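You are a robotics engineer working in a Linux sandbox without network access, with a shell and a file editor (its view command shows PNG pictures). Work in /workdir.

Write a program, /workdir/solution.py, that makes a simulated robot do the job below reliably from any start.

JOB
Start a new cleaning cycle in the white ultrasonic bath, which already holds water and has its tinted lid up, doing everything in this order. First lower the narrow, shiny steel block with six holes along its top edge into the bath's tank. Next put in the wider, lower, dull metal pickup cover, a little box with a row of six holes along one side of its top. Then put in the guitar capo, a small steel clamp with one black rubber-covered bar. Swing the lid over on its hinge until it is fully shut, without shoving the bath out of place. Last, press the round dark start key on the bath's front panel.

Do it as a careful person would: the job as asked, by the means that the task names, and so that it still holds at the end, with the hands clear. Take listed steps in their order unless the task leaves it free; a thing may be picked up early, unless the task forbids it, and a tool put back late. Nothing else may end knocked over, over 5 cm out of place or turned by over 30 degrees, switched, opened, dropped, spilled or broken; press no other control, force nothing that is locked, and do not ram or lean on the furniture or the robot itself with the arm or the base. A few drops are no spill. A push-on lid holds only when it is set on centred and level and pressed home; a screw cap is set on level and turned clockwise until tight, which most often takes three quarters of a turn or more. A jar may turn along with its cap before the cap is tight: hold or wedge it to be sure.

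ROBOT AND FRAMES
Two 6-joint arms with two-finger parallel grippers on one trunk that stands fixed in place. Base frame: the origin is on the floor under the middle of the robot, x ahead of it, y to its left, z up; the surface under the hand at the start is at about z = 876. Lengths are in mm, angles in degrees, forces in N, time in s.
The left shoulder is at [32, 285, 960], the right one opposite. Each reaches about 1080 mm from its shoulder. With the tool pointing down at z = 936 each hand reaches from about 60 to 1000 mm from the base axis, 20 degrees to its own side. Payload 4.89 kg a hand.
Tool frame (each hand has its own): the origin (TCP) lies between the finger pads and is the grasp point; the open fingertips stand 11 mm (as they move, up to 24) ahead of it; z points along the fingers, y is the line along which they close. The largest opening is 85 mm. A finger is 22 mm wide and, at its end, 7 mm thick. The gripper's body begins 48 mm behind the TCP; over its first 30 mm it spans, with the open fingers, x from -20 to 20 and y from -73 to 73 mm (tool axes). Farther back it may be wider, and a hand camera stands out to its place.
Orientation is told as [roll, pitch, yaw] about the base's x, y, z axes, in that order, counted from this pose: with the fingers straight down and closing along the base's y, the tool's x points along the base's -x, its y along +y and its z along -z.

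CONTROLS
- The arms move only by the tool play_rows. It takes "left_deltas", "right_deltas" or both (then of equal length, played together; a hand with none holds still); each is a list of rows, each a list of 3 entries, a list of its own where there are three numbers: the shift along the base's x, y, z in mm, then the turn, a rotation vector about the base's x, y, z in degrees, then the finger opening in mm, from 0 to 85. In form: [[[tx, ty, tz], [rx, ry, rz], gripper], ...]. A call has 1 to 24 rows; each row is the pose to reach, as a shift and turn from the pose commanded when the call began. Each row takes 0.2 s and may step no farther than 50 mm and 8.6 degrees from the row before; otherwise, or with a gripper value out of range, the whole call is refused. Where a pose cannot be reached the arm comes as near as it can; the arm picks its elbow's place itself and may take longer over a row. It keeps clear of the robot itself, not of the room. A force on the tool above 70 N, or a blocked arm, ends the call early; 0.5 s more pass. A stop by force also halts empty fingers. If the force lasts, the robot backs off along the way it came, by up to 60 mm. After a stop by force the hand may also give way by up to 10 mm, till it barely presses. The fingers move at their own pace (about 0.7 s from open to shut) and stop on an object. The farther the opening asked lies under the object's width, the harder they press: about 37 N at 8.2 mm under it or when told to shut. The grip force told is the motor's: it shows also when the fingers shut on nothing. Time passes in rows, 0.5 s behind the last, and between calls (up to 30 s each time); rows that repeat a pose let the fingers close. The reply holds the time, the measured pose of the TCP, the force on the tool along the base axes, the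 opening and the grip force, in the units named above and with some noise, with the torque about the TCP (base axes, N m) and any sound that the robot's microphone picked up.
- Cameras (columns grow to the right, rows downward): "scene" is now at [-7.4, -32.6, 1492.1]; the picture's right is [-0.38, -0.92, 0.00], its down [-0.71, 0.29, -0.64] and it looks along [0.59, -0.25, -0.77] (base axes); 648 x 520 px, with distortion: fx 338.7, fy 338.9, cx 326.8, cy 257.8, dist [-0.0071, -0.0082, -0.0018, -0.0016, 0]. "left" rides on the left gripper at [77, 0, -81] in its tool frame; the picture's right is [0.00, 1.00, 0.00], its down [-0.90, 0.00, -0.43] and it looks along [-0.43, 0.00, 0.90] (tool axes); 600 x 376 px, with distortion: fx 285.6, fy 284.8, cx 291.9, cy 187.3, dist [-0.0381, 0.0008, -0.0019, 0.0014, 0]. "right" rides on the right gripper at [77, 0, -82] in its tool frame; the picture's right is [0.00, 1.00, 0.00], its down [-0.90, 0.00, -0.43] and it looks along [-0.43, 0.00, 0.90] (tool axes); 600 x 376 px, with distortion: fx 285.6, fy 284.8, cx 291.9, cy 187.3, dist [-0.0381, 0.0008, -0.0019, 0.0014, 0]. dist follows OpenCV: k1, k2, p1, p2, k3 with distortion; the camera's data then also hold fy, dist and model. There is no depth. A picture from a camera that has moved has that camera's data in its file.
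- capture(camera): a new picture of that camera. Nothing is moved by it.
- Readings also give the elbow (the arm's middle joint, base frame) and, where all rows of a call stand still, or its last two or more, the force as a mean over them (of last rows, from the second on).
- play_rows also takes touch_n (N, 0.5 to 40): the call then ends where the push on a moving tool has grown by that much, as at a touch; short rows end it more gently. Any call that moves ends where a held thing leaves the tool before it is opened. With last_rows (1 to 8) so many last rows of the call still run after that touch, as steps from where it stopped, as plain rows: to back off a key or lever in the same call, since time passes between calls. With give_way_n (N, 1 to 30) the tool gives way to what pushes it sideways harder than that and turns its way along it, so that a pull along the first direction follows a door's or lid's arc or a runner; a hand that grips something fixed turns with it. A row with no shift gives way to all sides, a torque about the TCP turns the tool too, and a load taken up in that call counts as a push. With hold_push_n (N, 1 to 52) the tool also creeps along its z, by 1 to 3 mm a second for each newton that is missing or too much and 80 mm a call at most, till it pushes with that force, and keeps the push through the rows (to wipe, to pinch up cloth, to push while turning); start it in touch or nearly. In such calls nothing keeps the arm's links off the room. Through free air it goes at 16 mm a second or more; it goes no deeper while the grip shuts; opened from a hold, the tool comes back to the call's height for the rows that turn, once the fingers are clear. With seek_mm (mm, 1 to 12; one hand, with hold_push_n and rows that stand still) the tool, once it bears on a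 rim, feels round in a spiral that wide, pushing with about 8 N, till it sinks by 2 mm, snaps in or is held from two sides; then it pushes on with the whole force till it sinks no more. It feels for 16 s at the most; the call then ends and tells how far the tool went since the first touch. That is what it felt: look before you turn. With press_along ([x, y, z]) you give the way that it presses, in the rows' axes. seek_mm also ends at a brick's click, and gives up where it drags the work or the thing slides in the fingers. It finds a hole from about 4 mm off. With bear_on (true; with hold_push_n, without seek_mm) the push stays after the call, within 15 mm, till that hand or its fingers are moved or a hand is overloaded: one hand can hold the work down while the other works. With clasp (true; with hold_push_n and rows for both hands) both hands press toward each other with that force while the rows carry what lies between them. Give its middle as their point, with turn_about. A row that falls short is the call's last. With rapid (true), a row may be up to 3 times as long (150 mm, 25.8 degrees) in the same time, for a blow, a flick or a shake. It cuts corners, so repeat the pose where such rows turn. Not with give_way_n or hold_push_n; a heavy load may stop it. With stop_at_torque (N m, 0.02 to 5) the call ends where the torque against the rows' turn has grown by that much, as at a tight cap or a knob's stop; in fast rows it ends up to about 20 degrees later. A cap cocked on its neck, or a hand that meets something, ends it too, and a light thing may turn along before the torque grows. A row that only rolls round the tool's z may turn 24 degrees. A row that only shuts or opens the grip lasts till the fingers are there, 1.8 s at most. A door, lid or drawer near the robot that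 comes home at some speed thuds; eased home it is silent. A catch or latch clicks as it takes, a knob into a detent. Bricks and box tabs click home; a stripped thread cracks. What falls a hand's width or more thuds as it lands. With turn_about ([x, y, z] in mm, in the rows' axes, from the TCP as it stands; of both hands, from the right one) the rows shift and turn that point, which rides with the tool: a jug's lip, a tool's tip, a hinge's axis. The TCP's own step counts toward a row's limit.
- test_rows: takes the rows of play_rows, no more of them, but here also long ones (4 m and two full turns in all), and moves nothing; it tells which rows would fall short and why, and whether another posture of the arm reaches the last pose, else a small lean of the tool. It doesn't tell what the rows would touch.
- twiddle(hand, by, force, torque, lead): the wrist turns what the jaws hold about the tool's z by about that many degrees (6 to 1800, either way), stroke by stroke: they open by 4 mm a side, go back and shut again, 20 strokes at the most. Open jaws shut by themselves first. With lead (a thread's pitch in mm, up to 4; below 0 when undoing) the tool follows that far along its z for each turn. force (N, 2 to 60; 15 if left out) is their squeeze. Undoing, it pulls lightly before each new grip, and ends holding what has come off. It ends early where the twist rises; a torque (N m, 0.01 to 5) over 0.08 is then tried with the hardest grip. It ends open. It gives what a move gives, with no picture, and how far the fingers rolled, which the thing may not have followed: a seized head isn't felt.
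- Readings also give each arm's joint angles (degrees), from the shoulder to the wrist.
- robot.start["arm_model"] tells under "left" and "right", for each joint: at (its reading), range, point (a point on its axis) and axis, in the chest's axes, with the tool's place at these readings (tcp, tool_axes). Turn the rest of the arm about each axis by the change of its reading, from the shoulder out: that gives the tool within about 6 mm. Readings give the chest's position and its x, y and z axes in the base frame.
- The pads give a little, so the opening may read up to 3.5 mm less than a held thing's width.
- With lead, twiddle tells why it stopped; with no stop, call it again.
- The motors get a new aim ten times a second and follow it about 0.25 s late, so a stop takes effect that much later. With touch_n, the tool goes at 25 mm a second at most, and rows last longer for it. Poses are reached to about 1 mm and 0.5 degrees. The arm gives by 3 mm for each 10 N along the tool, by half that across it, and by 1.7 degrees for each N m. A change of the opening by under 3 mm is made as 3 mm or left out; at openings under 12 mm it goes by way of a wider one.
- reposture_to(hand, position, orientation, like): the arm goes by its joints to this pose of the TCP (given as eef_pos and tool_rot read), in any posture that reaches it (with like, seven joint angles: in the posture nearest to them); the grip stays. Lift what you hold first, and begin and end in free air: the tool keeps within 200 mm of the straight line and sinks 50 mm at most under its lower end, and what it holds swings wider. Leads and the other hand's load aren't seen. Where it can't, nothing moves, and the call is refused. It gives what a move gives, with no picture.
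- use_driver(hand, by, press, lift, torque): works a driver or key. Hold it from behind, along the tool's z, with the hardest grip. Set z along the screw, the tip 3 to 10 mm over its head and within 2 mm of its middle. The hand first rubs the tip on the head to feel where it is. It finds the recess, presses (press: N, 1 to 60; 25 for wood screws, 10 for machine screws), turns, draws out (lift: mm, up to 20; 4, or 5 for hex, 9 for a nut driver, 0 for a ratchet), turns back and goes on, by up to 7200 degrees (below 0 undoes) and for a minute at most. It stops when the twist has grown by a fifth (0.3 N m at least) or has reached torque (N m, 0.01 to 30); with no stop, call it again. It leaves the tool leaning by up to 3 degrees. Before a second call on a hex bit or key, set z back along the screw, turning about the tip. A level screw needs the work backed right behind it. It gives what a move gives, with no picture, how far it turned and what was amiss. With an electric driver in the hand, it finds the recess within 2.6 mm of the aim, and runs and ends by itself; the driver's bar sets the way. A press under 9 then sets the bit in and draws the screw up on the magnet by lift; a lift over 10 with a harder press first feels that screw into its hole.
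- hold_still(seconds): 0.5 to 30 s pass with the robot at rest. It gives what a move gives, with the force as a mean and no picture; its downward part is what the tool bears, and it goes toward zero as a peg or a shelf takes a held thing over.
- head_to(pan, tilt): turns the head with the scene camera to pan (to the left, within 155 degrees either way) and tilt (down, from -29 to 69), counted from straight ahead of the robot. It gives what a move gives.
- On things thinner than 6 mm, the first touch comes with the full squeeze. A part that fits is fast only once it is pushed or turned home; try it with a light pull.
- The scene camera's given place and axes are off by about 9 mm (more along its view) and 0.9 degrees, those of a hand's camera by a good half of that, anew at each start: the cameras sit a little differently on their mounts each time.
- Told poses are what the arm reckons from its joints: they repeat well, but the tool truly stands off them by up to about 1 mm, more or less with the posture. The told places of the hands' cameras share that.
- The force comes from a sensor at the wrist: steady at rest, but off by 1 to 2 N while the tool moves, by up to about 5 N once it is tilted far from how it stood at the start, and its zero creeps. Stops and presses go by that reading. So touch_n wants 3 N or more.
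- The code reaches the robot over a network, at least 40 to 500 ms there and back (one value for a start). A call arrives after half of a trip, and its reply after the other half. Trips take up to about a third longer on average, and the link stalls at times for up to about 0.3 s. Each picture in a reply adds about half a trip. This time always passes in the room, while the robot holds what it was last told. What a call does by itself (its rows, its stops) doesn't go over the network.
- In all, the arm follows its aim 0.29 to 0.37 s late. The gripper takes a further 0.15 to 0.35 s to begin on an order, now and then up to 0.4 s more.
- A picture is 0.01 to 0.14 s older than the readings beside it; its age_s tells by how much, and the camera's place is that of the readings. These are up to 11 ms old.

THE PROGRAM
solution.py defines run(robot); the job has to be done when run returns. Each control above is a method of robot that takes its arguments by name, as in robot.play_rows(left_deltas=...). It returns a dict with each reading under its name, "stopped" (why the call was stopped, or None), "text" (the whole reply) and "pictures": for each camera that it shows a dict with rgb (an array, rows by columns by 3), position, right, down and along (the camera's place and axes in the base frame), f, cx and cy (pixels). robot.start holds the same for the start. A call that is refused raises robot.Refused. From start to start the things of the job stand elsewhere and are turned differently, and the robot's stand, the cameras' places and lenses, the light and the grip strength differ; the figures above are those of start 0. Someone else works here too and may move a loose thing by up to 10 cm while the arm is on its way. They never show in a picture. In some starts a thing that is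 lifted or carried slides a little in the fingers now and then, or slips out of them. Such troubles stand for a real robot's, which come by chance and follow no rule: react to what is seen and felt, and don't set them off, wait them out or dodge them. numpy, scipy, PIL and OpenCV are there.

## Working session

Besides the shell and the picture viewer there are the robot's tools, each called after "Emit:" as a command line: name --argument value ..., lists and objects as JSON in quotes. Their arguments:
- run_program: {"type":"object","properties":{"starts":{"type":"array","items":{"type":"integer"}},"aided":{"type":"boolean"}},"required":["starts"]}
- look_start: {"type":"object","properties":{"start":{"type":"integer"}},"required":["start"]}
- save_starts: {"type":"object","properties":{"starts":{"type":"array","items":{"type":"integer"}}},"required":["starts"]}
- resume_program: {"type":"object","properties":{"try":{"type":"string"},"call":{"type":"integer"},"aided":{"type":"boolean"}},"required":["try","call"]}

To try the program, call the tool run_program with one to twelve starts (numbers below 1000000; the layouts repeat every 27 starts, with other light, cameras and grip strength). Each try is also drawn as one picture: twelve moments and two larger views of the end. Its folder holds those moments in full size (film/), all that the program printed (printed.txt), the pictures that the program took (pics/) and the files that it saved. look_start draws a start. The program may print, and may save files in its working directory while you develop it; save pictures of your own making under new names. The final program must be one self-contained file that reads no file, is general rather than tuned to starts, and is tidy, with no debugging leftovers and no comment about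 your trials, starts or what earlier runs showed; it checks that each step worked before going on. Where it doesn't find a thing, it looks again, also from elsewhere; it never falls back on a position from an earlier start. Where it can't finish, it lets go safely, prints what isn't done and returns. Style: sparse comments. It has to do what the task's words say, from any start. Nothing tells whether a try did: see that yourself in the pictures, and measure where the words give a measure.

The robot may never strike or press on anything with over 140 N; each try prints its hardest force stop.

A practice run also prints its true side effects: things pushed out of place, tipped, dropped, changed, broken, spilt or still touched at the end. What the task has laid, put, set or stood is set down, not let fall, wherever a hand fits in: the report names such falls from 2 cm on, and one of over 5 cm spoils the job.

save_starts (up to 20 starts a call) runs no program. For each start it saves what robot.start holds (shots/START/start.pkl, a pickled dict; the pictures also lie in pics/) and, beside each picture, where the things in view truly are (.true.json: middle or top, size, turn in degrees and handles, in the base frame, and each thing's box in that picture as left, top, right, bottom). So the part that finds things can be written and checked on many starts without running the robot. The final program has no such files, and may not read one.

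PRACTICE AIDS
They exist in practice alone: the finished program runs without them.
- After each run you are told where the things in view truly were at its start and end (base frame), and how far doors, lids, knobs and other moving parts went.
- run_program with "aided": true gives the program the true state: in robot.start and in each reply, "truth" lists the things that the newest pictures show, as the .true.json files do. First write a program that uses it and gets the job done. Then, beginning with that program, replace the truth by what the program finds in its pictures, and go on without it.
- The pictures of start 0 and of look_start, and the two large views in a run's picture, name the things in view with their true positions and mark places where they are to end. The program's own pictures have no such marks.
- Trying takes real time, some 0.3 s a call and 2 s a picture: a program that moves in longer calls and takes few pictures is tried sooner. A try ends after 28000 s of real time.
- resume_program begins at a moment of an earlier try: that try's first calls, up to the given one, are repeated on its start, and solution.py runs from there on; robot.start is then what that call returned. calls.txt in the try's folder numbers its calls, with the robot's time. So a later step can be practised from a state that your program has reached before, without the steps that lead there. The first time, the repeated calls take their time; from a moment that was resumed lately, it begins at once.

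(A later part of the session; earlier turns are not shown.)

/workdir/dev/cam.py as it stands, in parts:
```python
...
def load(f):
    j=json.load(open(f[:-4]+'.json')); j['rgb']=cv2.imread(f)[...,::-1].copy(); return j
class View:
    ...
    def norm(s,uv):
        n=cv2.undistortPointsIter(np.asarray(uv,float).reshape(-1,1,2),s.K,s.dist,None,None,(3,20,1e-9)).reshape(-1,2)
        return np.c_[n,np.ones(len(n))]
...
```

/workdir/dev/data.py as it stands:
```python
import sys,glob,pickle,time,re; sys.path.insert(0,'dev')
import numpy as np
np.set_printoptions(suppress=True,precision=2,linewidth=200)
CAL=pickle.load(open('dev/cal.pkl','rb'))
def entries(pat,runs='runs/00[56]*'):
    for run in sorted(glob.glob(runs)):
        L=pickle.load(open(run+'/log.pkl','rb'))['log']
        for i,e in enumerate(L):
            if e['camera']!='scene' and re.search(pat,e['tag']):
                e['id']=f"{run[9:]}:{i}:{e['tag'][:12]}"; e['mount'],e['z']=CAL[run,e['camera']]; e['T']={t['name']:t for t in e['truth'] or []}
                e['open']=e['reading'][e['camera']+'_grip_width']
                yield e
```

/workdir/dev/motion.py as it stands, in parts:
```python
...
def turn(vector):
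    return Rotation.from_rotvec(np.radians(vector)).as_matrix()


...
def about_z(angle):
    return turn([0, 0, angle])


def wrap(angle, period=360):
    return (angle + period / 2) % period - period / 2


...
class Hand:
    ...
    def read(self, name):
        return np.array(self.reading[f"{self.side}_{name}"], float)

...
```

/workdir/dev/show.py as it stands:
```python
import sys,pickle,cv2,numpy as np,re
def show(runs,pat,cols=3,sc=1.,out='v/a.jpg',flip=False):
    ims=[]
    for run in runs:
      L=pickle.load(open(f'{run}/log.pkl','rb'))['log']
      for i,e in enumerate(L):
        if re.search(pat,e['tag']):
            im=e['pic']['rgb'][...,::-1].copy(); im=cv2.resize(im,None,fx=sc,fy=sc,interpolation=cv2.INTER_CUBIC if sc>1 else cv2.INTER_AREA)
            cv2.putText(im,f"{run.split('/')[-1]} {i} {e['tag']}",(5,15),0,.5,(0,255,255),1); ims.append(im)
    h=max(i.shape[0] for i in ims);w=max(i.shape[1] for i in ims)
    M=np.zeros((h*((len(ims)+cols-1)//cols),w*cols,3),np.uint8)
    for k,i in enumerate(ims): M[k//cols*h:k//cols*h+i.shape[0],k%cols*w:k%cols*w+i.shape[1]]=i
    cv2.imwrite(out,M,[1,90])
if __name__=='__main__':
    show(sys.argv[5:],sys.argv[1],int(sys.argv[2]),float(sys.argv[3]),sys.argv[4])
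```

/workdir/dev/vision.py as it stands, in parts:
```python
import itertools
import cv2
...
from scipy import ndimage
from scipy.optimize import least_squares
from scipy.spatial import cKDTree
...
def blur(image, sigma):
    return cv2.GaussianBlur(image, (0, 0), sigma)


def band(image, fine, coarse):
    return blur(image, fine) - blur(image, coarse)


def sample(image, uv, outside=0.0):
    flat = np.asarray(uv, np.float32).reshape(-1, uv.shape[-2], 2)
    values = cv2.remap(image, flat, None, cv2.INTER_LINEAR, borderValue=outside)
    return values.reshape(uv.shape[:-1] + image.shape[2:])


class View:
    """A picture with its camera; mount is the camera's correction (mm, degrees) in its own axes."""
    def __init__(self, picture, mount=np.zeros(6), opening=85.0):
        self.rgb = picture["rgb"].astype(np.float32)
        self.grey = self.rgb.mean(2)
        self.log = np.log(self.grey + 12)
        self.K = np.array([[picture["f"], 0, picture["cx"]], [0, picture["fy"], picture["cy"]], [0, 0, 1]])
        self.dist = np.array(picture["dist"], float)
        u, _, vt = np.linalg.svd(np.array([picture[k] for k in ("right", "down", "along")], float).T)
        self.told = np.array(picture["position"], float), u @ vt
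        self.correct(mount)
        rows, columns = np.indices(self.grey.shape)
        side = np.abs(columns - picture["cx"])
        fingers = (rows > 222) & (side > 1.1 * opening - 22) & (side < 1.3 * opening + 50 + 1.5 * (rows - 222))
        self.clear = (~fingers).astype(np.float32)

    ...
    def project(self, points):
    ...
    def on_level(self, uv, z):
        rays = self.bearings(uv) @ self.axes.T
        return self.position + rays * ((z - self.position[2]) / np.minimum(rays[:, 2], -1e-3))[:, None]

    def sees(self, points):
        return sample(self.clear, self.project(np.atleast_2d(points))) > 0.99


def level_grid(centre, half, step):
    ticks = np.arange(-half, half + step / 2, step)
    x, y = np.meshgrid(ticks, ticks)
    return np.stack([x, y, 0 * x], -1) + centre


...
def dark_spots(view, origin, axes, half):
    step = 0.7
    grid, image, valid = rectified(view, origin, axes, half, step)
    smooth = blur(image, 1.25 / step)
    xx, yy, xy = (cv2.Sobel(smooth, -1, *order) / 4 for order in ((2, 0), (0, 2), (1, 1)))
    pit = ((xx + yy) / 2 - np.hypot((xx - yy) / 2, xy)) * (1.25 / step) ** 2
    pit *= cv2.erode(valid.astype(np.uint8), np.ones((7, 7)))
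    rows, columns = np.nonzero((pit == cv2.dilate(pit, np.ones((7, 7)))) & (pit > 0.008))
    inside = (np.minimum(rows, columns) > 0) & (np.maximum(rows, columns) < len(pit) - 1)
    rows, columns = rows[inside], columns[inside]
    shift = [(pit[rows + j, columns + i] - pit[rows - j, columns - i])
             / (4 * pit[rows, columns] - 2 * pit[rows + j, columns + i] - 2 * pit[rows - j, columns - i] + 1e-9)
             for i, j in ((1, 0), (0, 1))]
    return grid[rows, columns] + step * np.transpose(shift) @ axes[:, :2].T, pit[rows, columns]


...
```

View /workdir/v/a.jpg

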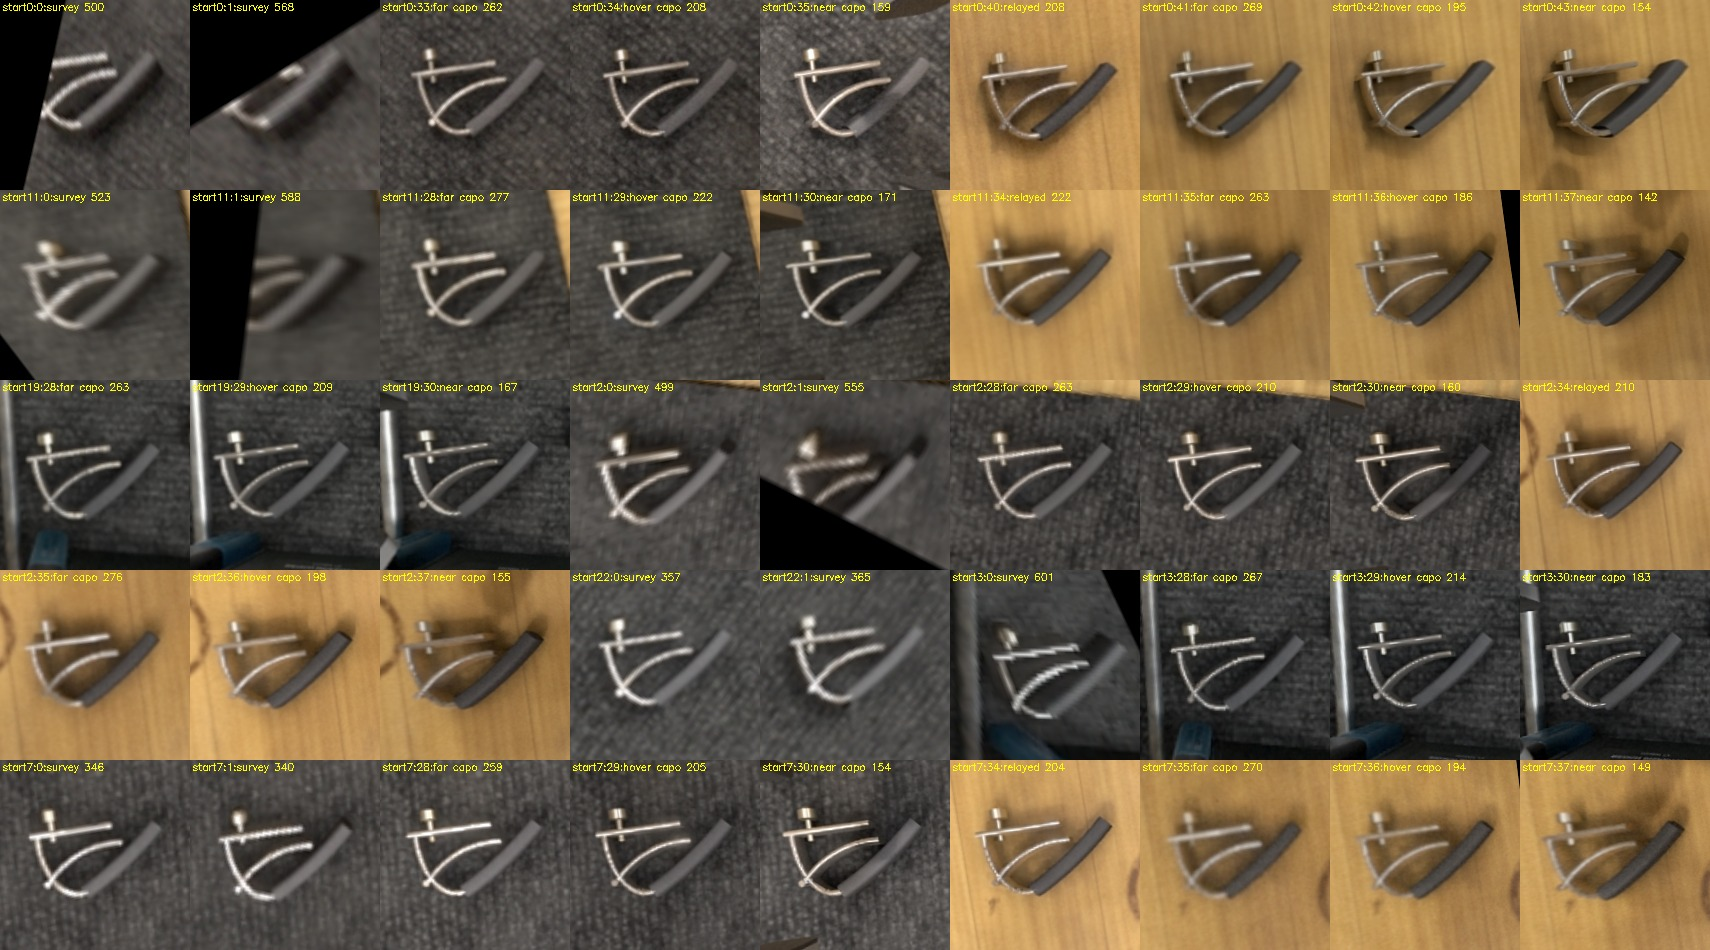

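```bash
cd /workdir; cat > dev/vcapo2.py <<'E'
from data import *
from vision import *
acc=[]
for e in entries('(hover|near) capo|relayed'):
    if 'capo' not in e['T']: continue
    T=e['T']['capo']; c=np.array(T['centre'],float); v=View(e['pic'],e['mount'],e['open'])
    key=e['id'].split(':')[0]
    if key in('start3','start19') or e['camera']=='left' or e['tag']=='relayed': continue
    ax=T['yaw']-8; o=c+about_z(T['yaw'])@[-2.5,5.7,0]+about_z(ax)@[5.3,-1.45,2]
    g=level_grid(np.zeros(3),45,.1)@about_z(ax).T+o
    acc.append(sample(np.log(v.rgb[...,2]+12),v.project(g)))
ref=acc[0]; al=[]
for a in acc:
    W=np.eye(2,3,dtype=np.float32); _,W=cv2.findTransformECC(band(ref,8,60),band(a,8,60),W,cv2.MOTION_EUCLIDEAN,(3,60,1e-5))
    al.append(cv2.warpAffine(a,W,a.shape,flags=cv2.WARP_INVERSE_MAP+1,borderMode=1)); print(W[:,2]/10,end=' ')
m=np.mean(al,0); m=((m-m.min())/np.ptp(m)*255).astype(np.uint8); m=cv2.cvtColor(m,8)
for k in range(-40,41,10):
    p=450+k*10; cv2.line(m,(p,0),(p,900),(0,90,0),1); cv2.line(m,(0,p),(900,p),(0,90,0),1); cv2.putText(m,str(k),(p+2,12),0,.45,(0,255,255),1); cv2.putText(m,str(k),(2,p-2),0,.45,(0,255,255),1)
cv2.imwrite('v/a.png',m)
E
python dev/vcapo2.py; python dev/show.py '(lifted|front|over|open|tank) capo' 5 .6 v/b.jpg runs/006_start2 runs/006_start7 runs/006_start11
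```

```text
[ 0. -0.] [ 0.06 -0.37] [-0.38 -0.1 ] [-0.65 -0.61] [-0.19  1.21] [-0.56  1.42] [-0.68 -1.48] [-1.27 -1.54] 
```

View /workdir/v/a.png

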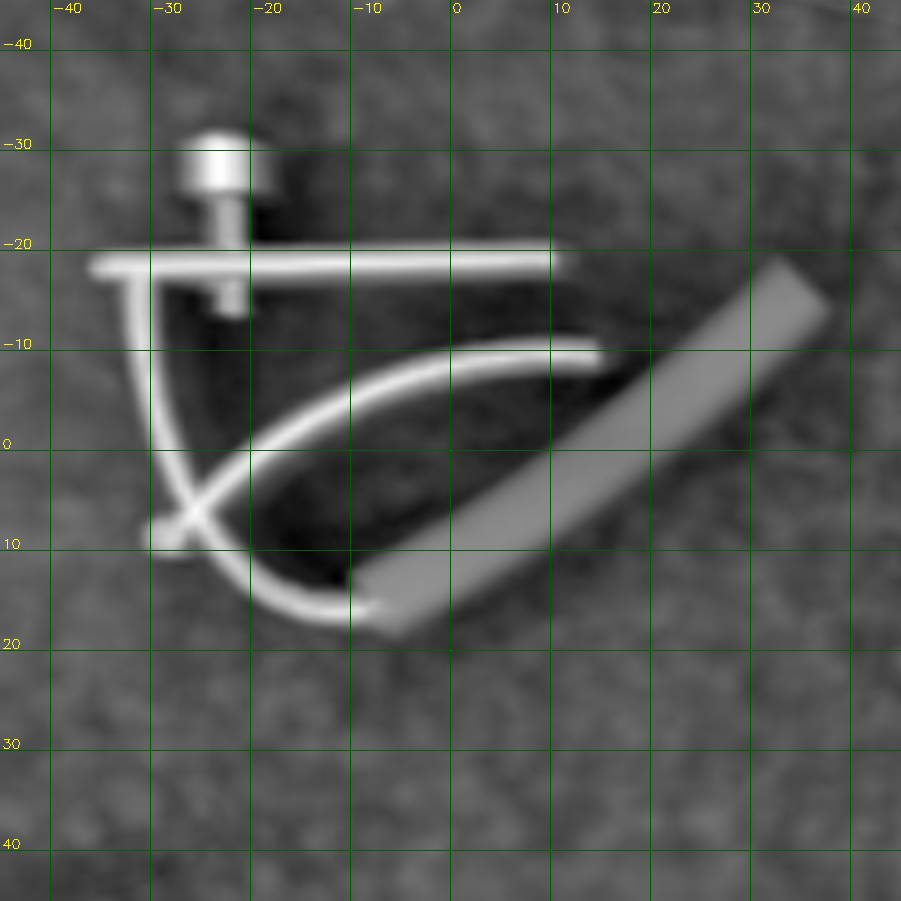

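View /workdir/v/b.jpg

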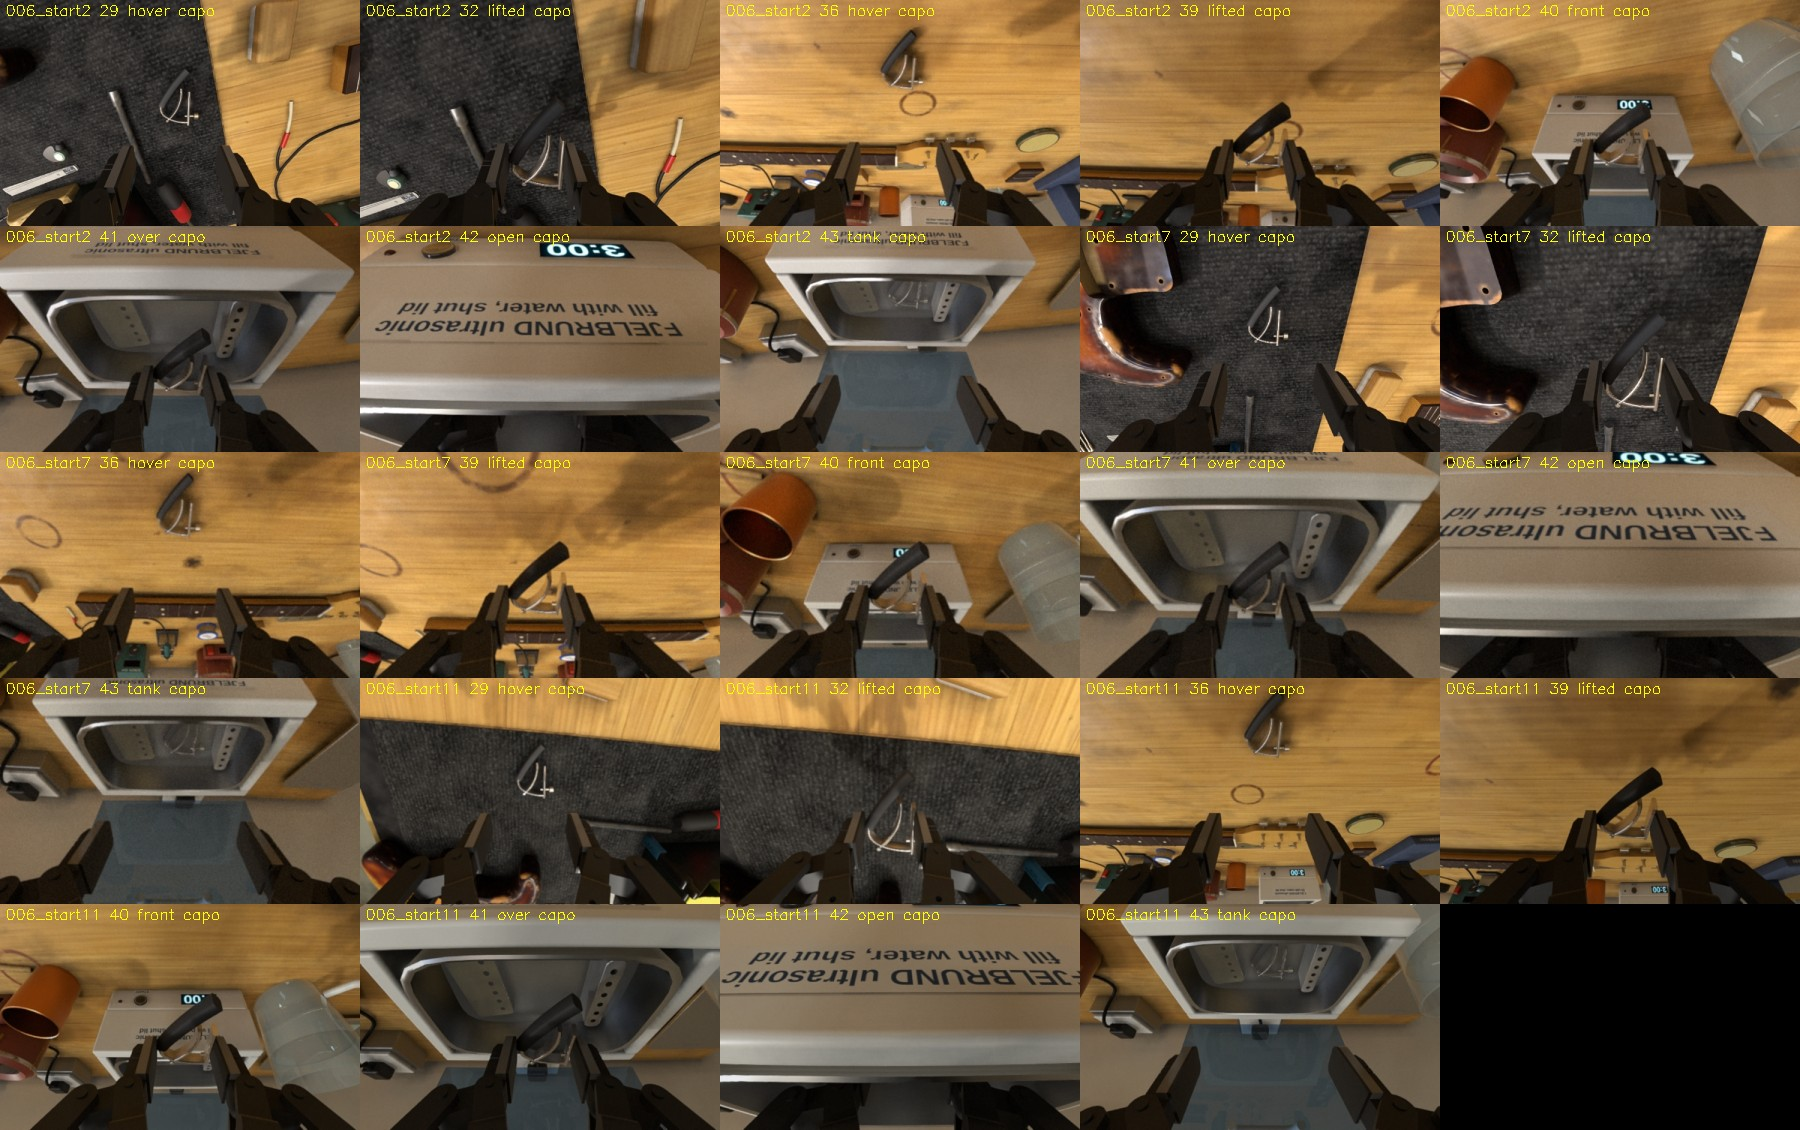

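```bash
cd /workdir; python - <<'E'
s=open('dev/vision.py').read()
s=s.replace("from scipy.optimize import least_squares","from scipy.optimize import least_squares, minimize")
s=s.replace("(pit > 0.008)","(pit > 0.03)")
s=s.replace("        self.log = np.log(self.grey + 12)\n","        self.log, self.blue = np.log(self.grey + 12), np.log(self.rgb[..., 2] + 12)\n")
s+='''

CAPO_STEEL = [([(-35, -17.5), (9.5, -18.4)], 2.8), ([(-22, -14), (-22.5, -25)], 3.2), ([(-24.5, -27.7), (-21, -27.7)], 6),
              ([(-31, -17), (-30.3, -8), (-28.5, 0), (-25.5, 7), (-21.5, 12.5), (-16, 16), (-11, 17), (-9, 16.7)], 2.8),
              ([(-29, 9.5), (-25.5, 7), (-18, 0.3), (-10, -4.5), (0, -8), (8, -9), (14, -8.8)], 2.8)]
CAPO_RUBBER = [([(-5, 14.4), (14, 2), (32.8, -13.7)], 7.3)]


def drawn(strokes, points):
    """How far each point is covered by the strokes, from 0 to 1."""
    cover = np.zeros(points.shape[:-1])
    for line, width in strokes:
        for a, b in itertools.pairwise(np.array(line, float)):
            share = np.clip((points[..., :2] - a) @ (b - a) / np.sum((b - a) ** 2), 0, 1)
            gap = np.linalg.norm(points[..., :2] - a - share[..., None] * (b - a), axis=-1)
            cover = np.maximum(cover, np.clip(width / 2 - gap + 0.5, 0, 1))
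    return cover.astype(np.float32)


def likeness(a, b):
    a, b = a - a.mean(), b - b.mean()
    return float(a @ b / np.sqrt((a @ a) * (b @ b) + 1e-12))


def climb(score, start, steps):
    simplex = np.vstack([start, start + np.diag(steps)])
    best = minimize(lambda v: -score(v), start, method="Nelder-Mead",
                    options=dict(initial_simplex=simplex, xatol=0.05, fatol=1e-3, maxfev=400))
    return best.x, -best.fun


def lying(yaw, flipped):
    return about_z(yaw) @ turn([180 * flipped, 0, 0])


def capo_guesses(view, centre, half):
    step = 1.25
    grid = level_grid(centre, half, step)
    uv = view.project(grid)
    valid = cv2.erode((sample(view.clear, uv) > 0.99).astype(np.uint8), np.ones((7, 7)))
    ridges = np.tanh(band(sample(view.blue, uv), 0.8, 2.2) / 0.15) * valid
    window = level_grid(np.zeros(3), 40, step)
    room = len(window) // 2
    energy = np.sqrt(cv2.blur(ridges ** 2, window.shape[:2]) + 0.01)[room:-room, room:-room]
    guesses = []
    for yaw, flipped in itertools.product(range(0, 360, 6), (False, True)):
        shape = band(drawn(CAPO_STEEL, window @ lying(yaw, flipped)), 0.9, 2.2)
        score = cv2.matchTemplate(ridges, shape / np.linalg.norm(shape), cv2.TM_CCORR) / energy
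        row, column = np.unravel_index(score.argmax(), score.shape)
        guesses.append((score.max(), grid[row + room, column + room], yaw, flipped))
    return [guess[1:] for guess in sorted(guesses, key=lambda guess: -guess[0])[:4]]


def capo_match(views, centre, axes):
    window = level_grid(np.zeros(3), 42, 1.0)
    steel, rubber = drawn(CAPO_STEEL, window), drawn(CAPO_RUBBER, window)
    near = (blur(steel, 2.5) > 0.04) & (blur(rubber, 1) < 0.2)
    shape, total = band(steel, 0.9, 2.8), 0.0
    for view in views:
        uv = view.project(window @ axes.T + centre)
        used = near & (sample(view.clear, uv) > 0.99)
        if used.sum() > 0.5 * near.sum():
            seen = np.tanh(band(sample(view.blue, uv), 0.6, 2.8) / 0.25)
            total += likeness(seen[used], shape[used]) * np.sqrt(used.sum() / near.sum())
    return total / len(views)
'''
s=s.replace('''def capo_match(views, centre, axes):
    window = level_grid(np.zeros(3), 42, 1.0)
    steel, rubber = drawn(CAPO_STEEL, window), drawn(CAPO_RUBBER, window)
    near = (blur(steel, 2.5) > 0.04) & (blur(rubber, 1) < 0.2)
    shape, total = band(steel, 0.9, 2.8), 0.0
''','''@functools.cache
def capo_pattern():
    window = level_grid(np.zeros(3), 42, 1.0)
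    steel, rubber = drawn(CAPO_STEEL, window), drawn(CAPO_RUBBER, window)
    return window, band(steel, 0.9, 2.8), (blur(steel, 2.5) > 0.04) & (blur(rubber, 1) < 0.2)


def capo_match(views, centre, axes):
    window, shape, near = capo_pattern()
    total = 0.0
''').replace("import itertools","import functools\nimport itertools")
open('dev/vision.py','w').write(s)
E
cat > dev/tcapo.py <<'E'
from data import *
from vision import *
fp=[];last={}
for e in entries('survey|(far|hover|near) capo|relayed|far trem'):
    v=View(e['pic'],e['mount'],e['open']); t=time.time()
    key=e['id'].split(':')[0],e['tag'],e['camera']; last[key]=last.get(key,0)+1
    if last[key]>(3 if e['tag']=='survey' else 1): continue
    c=v.on_level([[292,130]],884.)[0]; res=[]
    for p,yaw,fl in capo_guesses(v,c,min(400,1.3*(v.position[2]-880))):
        x,s=climb(lambda x:capo_match([v],x[:3],lying(x[3],fl)),np.r_[p,yaw],[1.5,1.5,3,3]); res.append((s,x,fl))
    s,x,fl=max(res,key=lambda r:r[0]); T=e['T'].get('capo')
    if T:
        ax=T['yaw']-8; o=T['centre']+about_z(T['yaw'])@[-2.5,5.7,0]+about_z(ax)@[5.3,-2.25,0]
        if np.linalg.norm(o-x[:3])<30: print(e['id'],f"{s:.2f}",(about_z(-ax)@(x[:3]-o)).round(1),round(wrap(x[3]-ax),1),fl,round(np.linalg.norm(o-v.position))); continue
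        if v.sees(o).all(): print(e['id'],'MISS',round(np.linalg.norm(o-v.position)))
    fp.append(round(s,2))
print(sorted(fp)[-12:],time.time()-t)
E
python dev/tcapo.py
```

```text
start0:0:survey 0.58 [-3.9 -5.6 -0.6] -0.3 False 498
start0:1:survey MISS 564
start0:2:survey MISS 425
start0:33:far capo 0.86 [-0.6 -0.2  2. ] 0.1 False 262
start0:34:hover capo 0.85 [-0.2  0.2  2.4] -0.1 False 209
start0:35:near capo 0.84 [-0.6  0.1  3.6] 0.2 False 160
start0:40:relayed 0.84 [-1.3  1.5  3.7] 0.5 False 209
start0:41:far capo 0.85 [-2.   0.   1.2] 0.4 False 270
start0:42:hover capo 0.79 [-1.6 -0.2  0.8] 0.3 False 196
start0:43:near capo 0.74 [-2.1 -0.2  2.3] 0.8 False 155
start11:0:survey 0.79 [-3.7  1.2  0.4] 1.7 False 521
start11:1:survey MISS 586
start11:2:survey MISS 440
start11:28:far capo 0.88 [-0.4  0.1 -0.2] 0.7 False 276
start11:29:hover capo 0.93 [-1.2  0.7  1.5] 1.2 False 222
start11:30:near capo 0.91 [-1.6  0.2  1.1] 1.2 False 170
start11:34:relayed 0.89 [-2.6 -0.4  0.7] 1.3 False 221
start11:35:far capo 0.90 [-2.7  0.4 -1.8] 1.3 False 263
start11:36:hover capo 0.86 [-3.7  0.  -0.5] 1.8 False 184
start11:37:near capo 0.79 [-3.3 -0.1  0.8] 2.3 False 140
start19:28:far capo 0.91 [-2.9  1.1  0.9] 0.4 False 263
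start19:29:hover capo 0.91 [-2.9  0.6  1.5] 0.8 False 208
start19:30:near capo 0.87 [-2.6  0.   2. ] 1.0 False 166
start2:0:survey 0.83 [-4.1  5.  -0.8] 1.1 False 499
start2:1:survey MISS 556
start2:28:far capo 0.93 [-1.8  1.8  0.1] 1.2 False 262
start2:29:hover capo 0.92 [-1.6  2.1  1. ] 1.3 False 209
start2:30:near capo 0.86 [-1.5  2.3  2. ] 1.3 False 159
start2:34:relayed 0.88 [-2.2  1.3  1.5] 1.3 False 209
start2:35:far capo 0.88 [-3.5  0.5  0.6] 0.9 False 275
start2:36:hover capo 0.84 [-2.7  1.   2.6] 1.8 False 197
start2:37:near capo 0.75 [-2.4  1.   3.4] 2.0 False 153
start22:0:survey 0.89 [-1.6 -0.6  0. ] -0.1 False 357
start22:1:survey 0.82 [-2. -1.  3.] -0.3 False 365
start22:2:survey 0.91 [-2.8 -1.2 -0.6] 0.4 False 314
start3:0:survey MISS 604
start3:28:far capo 0.91 [-0.8  2.4  0.9] 1.0 False 268
start3:29:hover capo 0.88 [-0.9  1.3  2.3] 0.8 False 213
start3:30:near capo 0.87 [-1.   1.2  2.6] 1.1 False 182
start7:0:survey 0.92 [-1.3  0.3  1.6] 0.9 False 346
start7:1:survey 0.90 [-0.5 -0.7  4.9] 0.9 False 341
start7:2:survey 0.90 [-1.1 -0.   1.5] 0.6 False 299
start7:28:far capo 0.93 [-1.8 -0.   1.6] 1.3 False 258
start7:29:hover capo 0.93 [-1.5 -0.3  2.9] 1.3 False 204
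start7:30:near capo 0.83 [-1.9 -0.3  3.2] 1.0 False 153
start7:34:relayed 0.88 [-1.9 -0.7  2.8] 0.6 False 203
start7:35:far capo 0.89 [-1.4  1.5  2.6] 0.6 False 269
start7:36:hover capo 0.87 [-1.5  1.3  2.5] 1.1 False 193
start7:37:near capo 0.80 [-1.2  1.5  3.4] 1.5 False 148
[np.float64(0.46), np.float64(0.46), np.float64(0.46), np.float64(0.46), np.float64(0.47), np.float64(0.47), np.float64(0.47), np.float64(0.47), np.float64(0.48), np.float64(0.48), np.float64(0.48), np.float64(0.48)] 0.6639149188995361
```

```bash
cd /workdir; python dev/show.py 'bath (far|near)|tank trem' 3 1 v/b.jpg runs/006_start2 runs/006_start3 runs/006_start7 runs/006_start19
```

```text
(no output)
```

View /workdir/v/b.jpg

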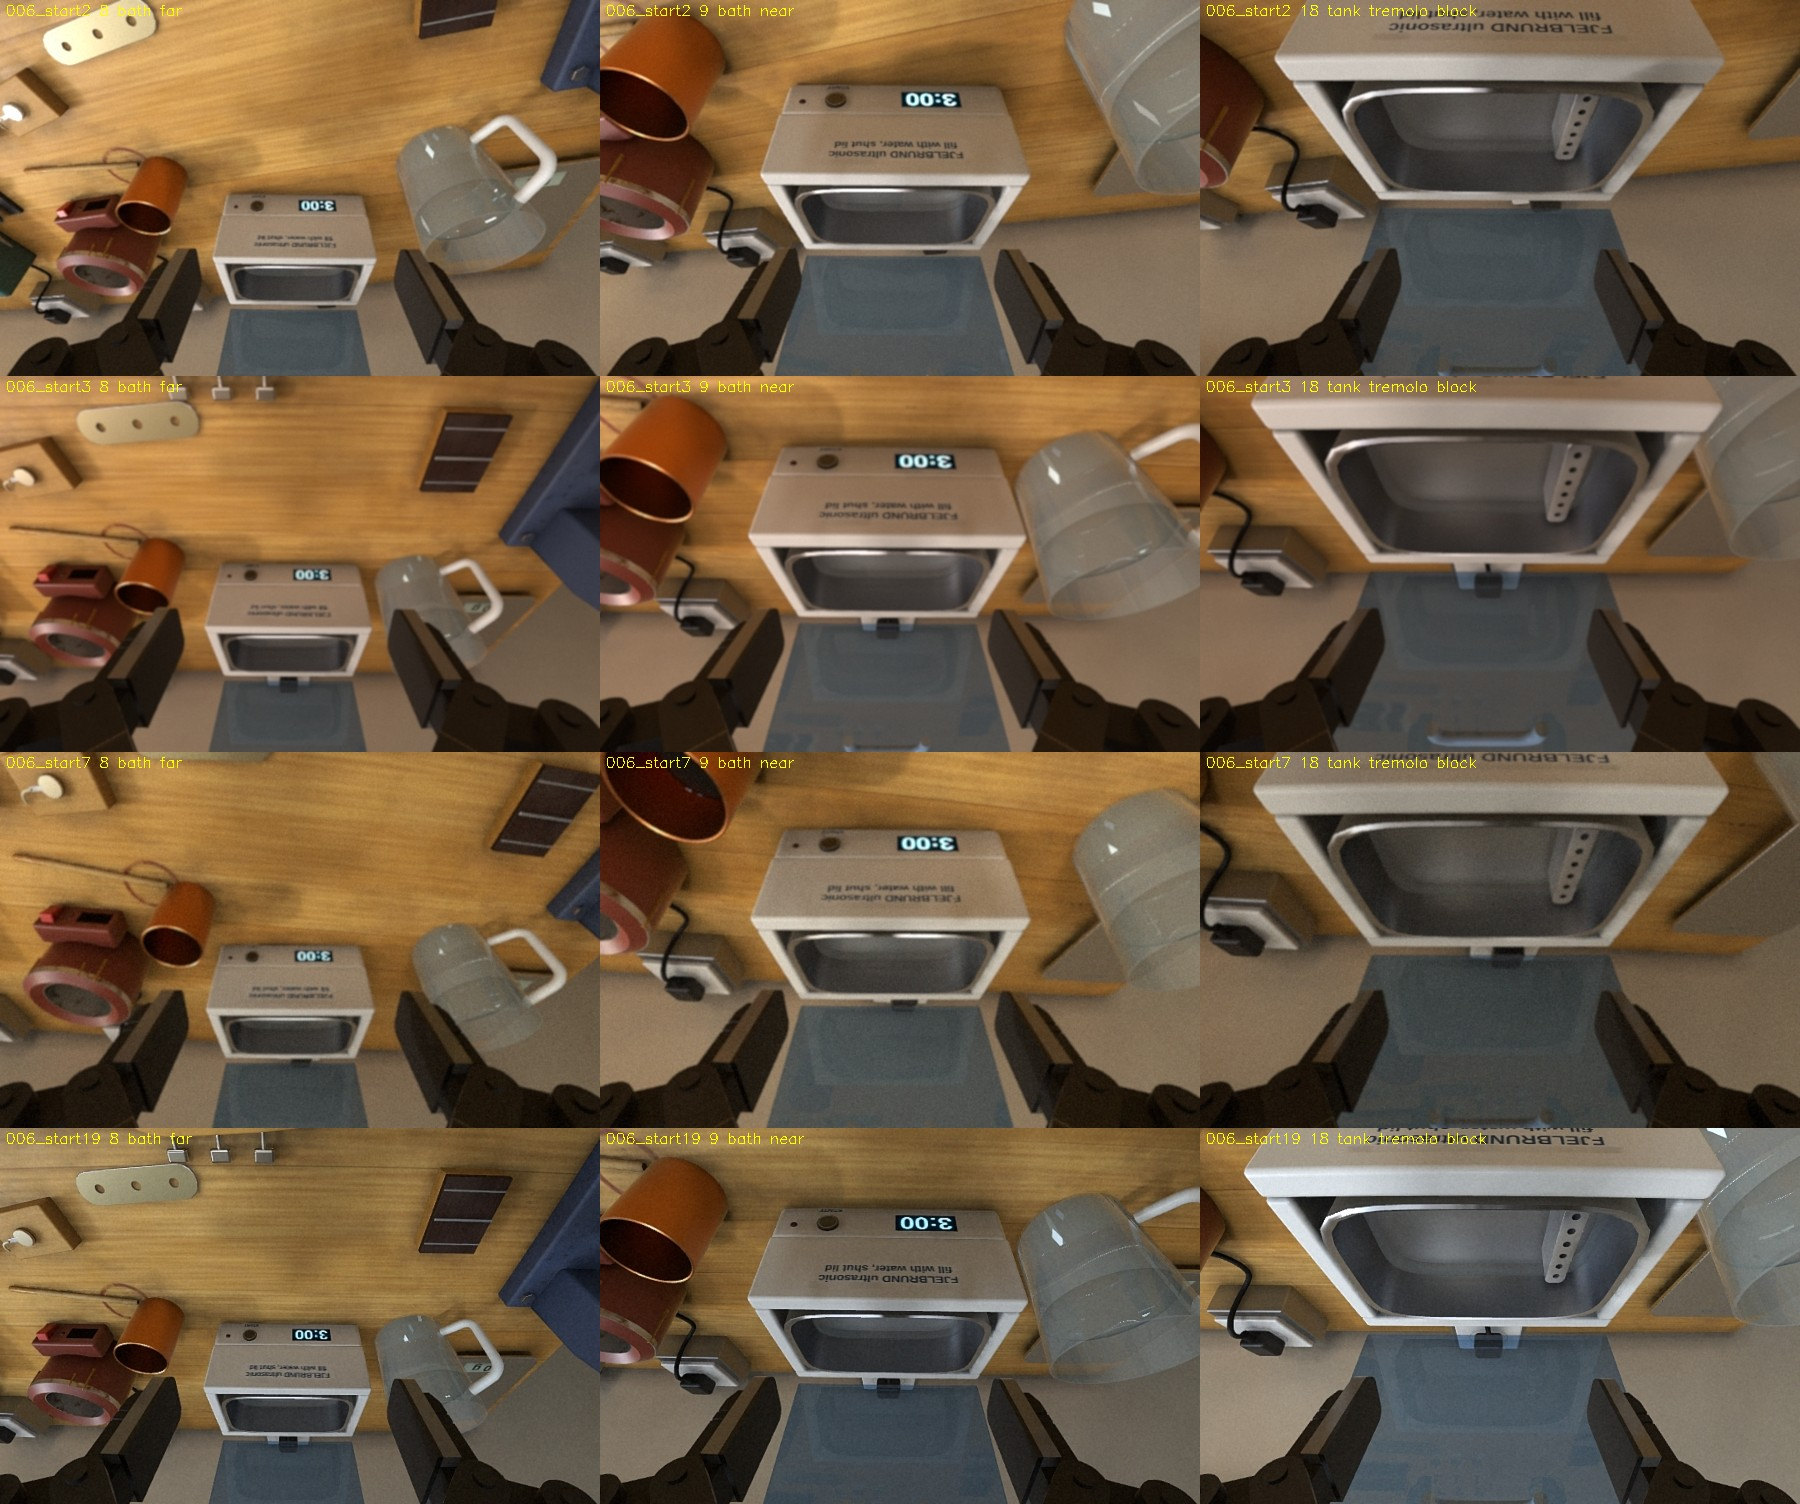

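```bash
cd /workdir; python dev/show.py '^(lid|key)' 3 1 v/b.jpg runs/006_start7; python - <<'E'
import pickle
L=pickle.load(open('runs/006_start7/log.pkl','rb'))['log']
for e in L:
    if e['tag'].startswith('lid'): print(e['pose'].round(0),[ {k:v for k,v in t.items() if k!='box'} for t in e['truth'] if 'lid' in t['name']])
E
```

```text
[ 829.  397. 1156.    6.   45.    0.] [{'name': 'bath lid', 'centre': [1004.0, 357.0, 1051.0], 'handles': [[1016.0, 358.0, 1100.0]], 'moves': 'turns', 'axis': [-0.1, 0.99, 0.0], 'pivot': [1022.0, 359.0, 984.0], 'now': 73.2, 'shut_open': [0.0, 100.0]}]
[1007.  416. 1128.    6.   45.    0.] [{'name': 'bath lid', 'centre': [1004.0, 357.0, 1051.0], 'handles': [[1016.0, 358.0, 1100.0]], 'moves': 'turns', 'axis': [-0.1, 0.99, 0.0], 'pivot': [1022.0, 359.0, 984.0], 'now': 73.2, 'shut_open': [0.0, 100.0]}]
[ 891.  404. 1029.    6.   45.    0.] [{'name': 'bath lid', 'centre': [952.0, 351.0, 986.0], 'handles': [[909.0, 347.0, 1012.0]], 'moves': 'turns', 'axis': [-0.1, 0.99, 0.0], 'pivot': [1022.0, 359.0, 984.0], 'now': -0.0, 'shut_open': [0.0, 100.0]}]
[ 890.  404. 1013.    6.   45.    0.] [{'name': 'bath lid', 'centre': [952.0, 351.0, 986.0], 'handles': [[909.0, 347.0, 1012.0]], 'moves': 'turns', 'axis': [-0.1, 0.99, 0.0], 'pivot': [1022.0, 359.0, 984.0], 'now': -0.0, 'shut_open': [0.0, 100.0]}]
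[ 845.  341. 1066.    6.   30.   -0.] [{'name': 'bath lid', 'centre': [952.0, 351.0, 986.0], 'handles': [[909.0, 347.0, 1012.0]], 'moves': 'turns', 'axis': [-0.1, 0.99, 0.0], 'pivot': [1022.0, 359.0, 984.0], 'now': -0.0, 'shut_open': [0.0, 100.0]}]
```

View /workdir/v/b.jpg

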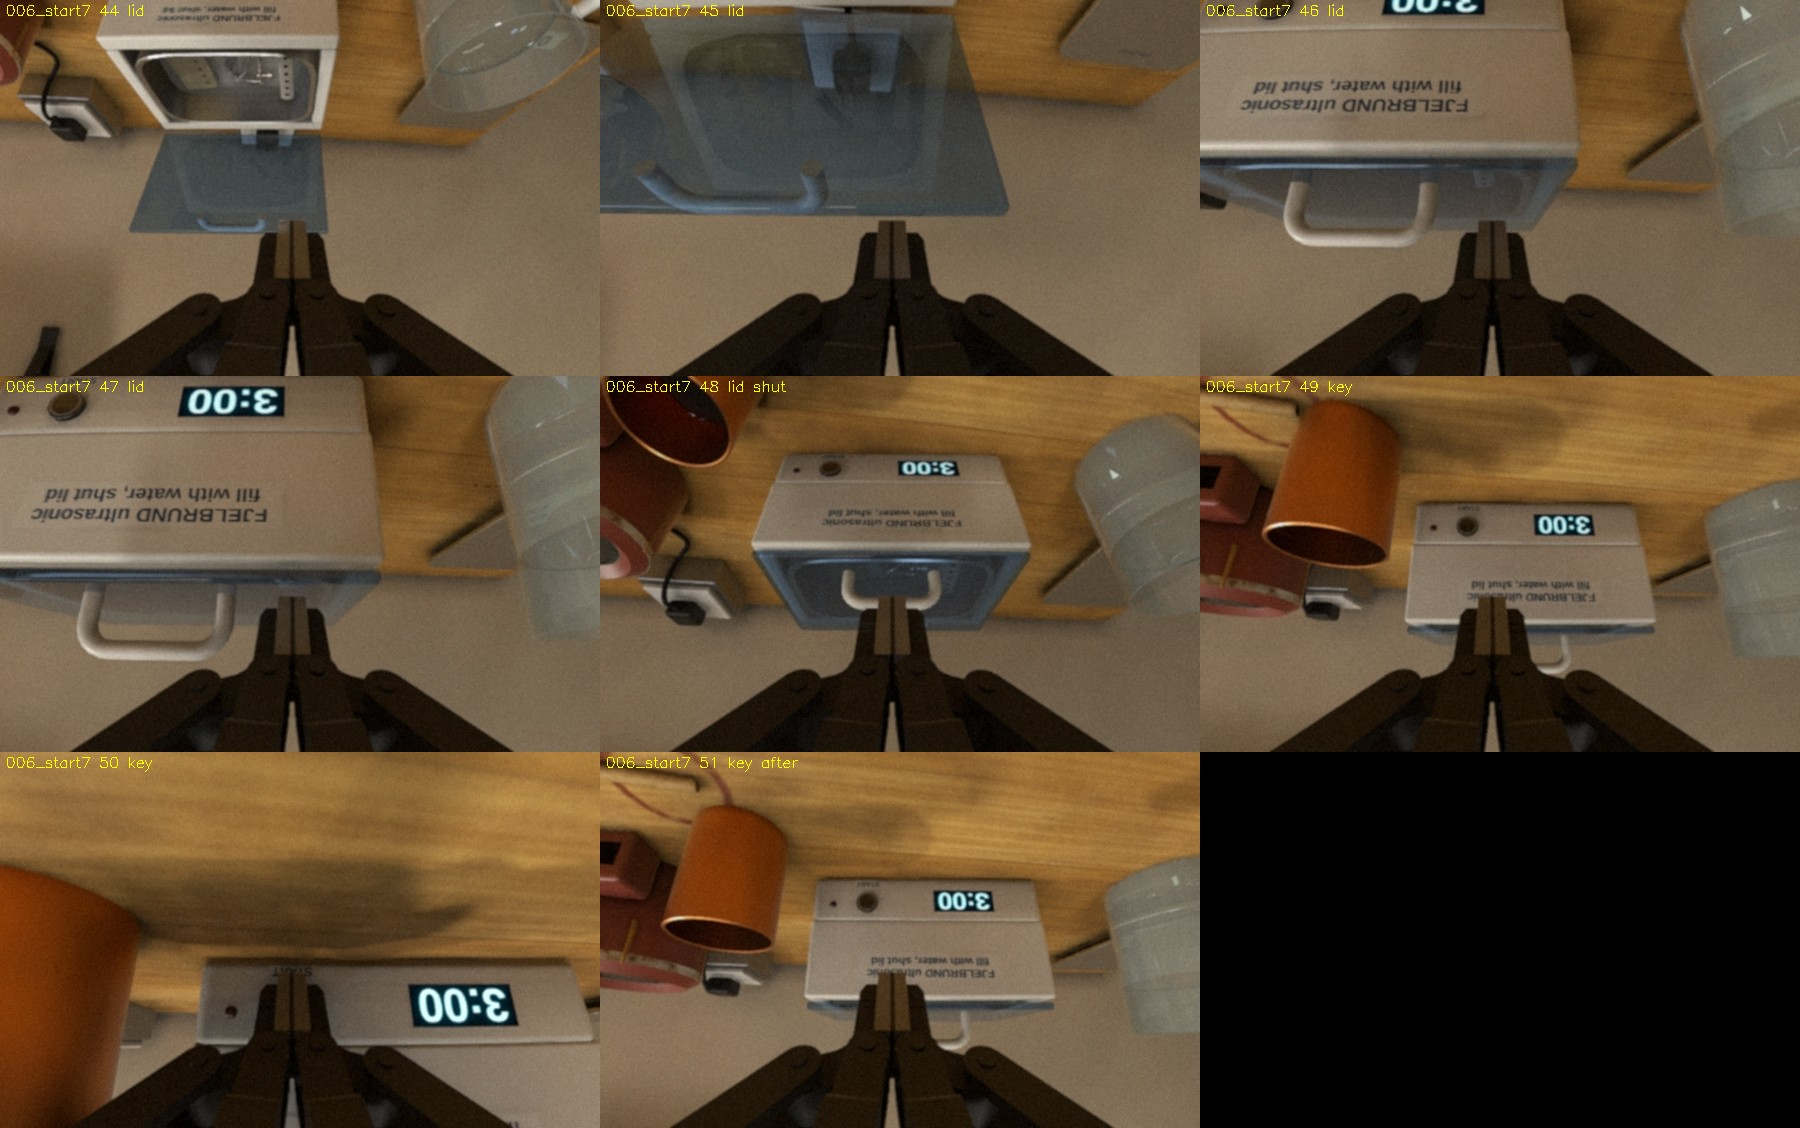

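```bash
cd /workdir; cat > dev/fitbath.py <<'E'
from data import *
from vision import *
V=[]
for e in entries('bath (far|near)|tank |^key$'):
    if 'ultrasonic bath' not in e['T']: continue
    T=e['T']['ultrasonic bath']; v=View(e['pic'],e['mount'],e['open']); v.b=blur(v.rgb[...,2],.7)/np.percentile(v.rgb[...,2],97)
    V.append((v,np.array([*T['centre'][:2],876.]),about_z(T['yaw']+90),e['tag']))
def con(a,b,d,pat):
    P=np.linspace(a,b,20); tot=[]
    for v,c,R,tag in V:
        if not re.search(pat,tag): continue
        W=P@R.T+c; uv=v.project(W); t=uv[-1]-uv[0]; n=np.array([-t[1],t[0]])/np.linalg.norm(t); n*=np.sign(n@(v.project(W[10]+R@d)-uv[10]))
        tot.append(((sample(v.b,uv+n)-sample(v.b,uv-n))*(sample(v.clear,uv)>.99)).mean())
    return np.mean(tot)
def scan(name,f,r):
    print(name,end=': ')
    for pat in ('far','near','tank','key'):
        s=[con(*f(x),pat) for x in r]; print(pat,r[np.argmax(s)].round(1),round(max(s),2),end=' | ')
    print()
R=lambda a:np.arange(a-6,a+6,.25)
for z in (105,):
  scan('in front',lambda x:([x,-70,z],[x,70,z],[-1,0,0]),R(-55.5))
  scan('in back',lambda x:([x,-70,z],[x,70,z],[1,0,0]),R(55.5))
  scan('out back',lambda x:([x,30,z],[x,85,z],[-1,0,0]),R(67))
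  for s in (1,-1):
    scan('in side',lambda y:([-50,s*y,z],[50,s*y,z],[0,s,0]),R(83))
    scan('out side',lambda y:([-60,s*y,z],[60,s*y,z],[0,-s,0]),R(93))
    scan('vert',lambda y:([-65,s*y,8],[-65,s*y,100],[0,-s,0]),R(93))
scan('foot',lambda z:([-67.5,-85,z],[-67.5,85,z],[0,0,1]),R(3))
scan('disp l',lambda y:([-67.5,y,18],[-67.5,y,32],[0,1,0]),R(53.5))
scan('disp r',lambda y:([-67.5,y,18],[-67.5,y,32],[0,-1,0]),R(4.5))
scan('disp t',lambda z:([-67.5,7,z],[-67.5,51,z],[0,0,1]),R(34.5))
scan('disp b',lambda z:([-67.5,7,z],[-67.5,51,z],[0,0,-1]),R(15))
scan('key l',lambda y:([-69,y,23],[-69,y,29],[0,1,0]),R(-41.5))
scan('key r',lambda y:([-69,y,23],[-69,y,29],[0,-1,0]),R(-58.5))
scan('key t',lambda z:([-69,-53,z],[-69,-47,z],[0,0,1]),R(34.5))
scan('key b',lambda z:([-69,-53,z],[-69,-47,z],[0,0,-1]),R(17.5))
E
python dev/fitbath.py
```

```text
in front: far -59.8 0.51 | near -58.5 0.52 | tank -57.0 0.33 | key -61.5 0.03 | 
in back: far 49.5 0.37 | near 49.5 0.29 | tank 49.5 0.15 | key 49.5 0.0 | 
out back: far 62.2 0.41 | near 61.5 0.3 | tank 62.2 0.34 | key 61.0 0.0 | 
in side: far 80.5 0.35 | near 80.8 0.17 | tank 80.5 0.15 | key 77.0 0.03 | 
out side: far 91.8 0.24 | near 92.5 0.22 | tank 92.2 0.26 | key 88.2 0.03 | 
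vert: far 93.8 0.11 | near 95.0 0.14 | tank 96.2 0.02 | key 94.2 0.08 | 
in side: far 82.5 0.35 | near 81.8 0.15 | tank 81.8 0.17 | key 77.0 0.0 | 
out side: far 92.8 0.18 | near 92.2 0.19 | tank 91.8 0.25 | key 87.0 0.0 | 
vert: far 95.2 0.1 | near 95.8 0.15 | tank 96.0 0.04 | key 95.0 0.1 | 
foot: far 3.8 0.17 | near 4.0 0.12 | tank -3.0 0.0 | key 4.2 0.16 | 
disp l: far 55.2 0.26 | near 55.8 0.15 | tank 47.5 0.0 | key 55.2 0.3 | 
disp r: far 4.5 0.26 | near 5.2 0.15 | tank -1.5 0.0 | key 5.0 0.18 | 
disp t: far 33.8 0.18 | near 33.5 0.07 | tank 28.5 0.0 | key 33.2 0.21 | 
disp b: far 20.0 0.03 | near 19.5 0.08 | tank 9.0 0.0 | key 19.2 0.19 | 
key l: far -41.5 0.25 | near -40.2 0.11 | tank -47.5 0.0 | key -40.8 0.1 | 
key r: far -58.2 0.25 | near -58.5 0.12 | tank -64.5 0.0 | key -58.8 0.11 | 
key t: far 34.8 0.33 | near 35.5 0.22 | tank 28.5 0.0 | key 34.5 0.15 | 
key b: far 16.5 0.28 | near 16.5 0.18 | tank 11.5 0.0 | key 16.5 0.1 | 
```

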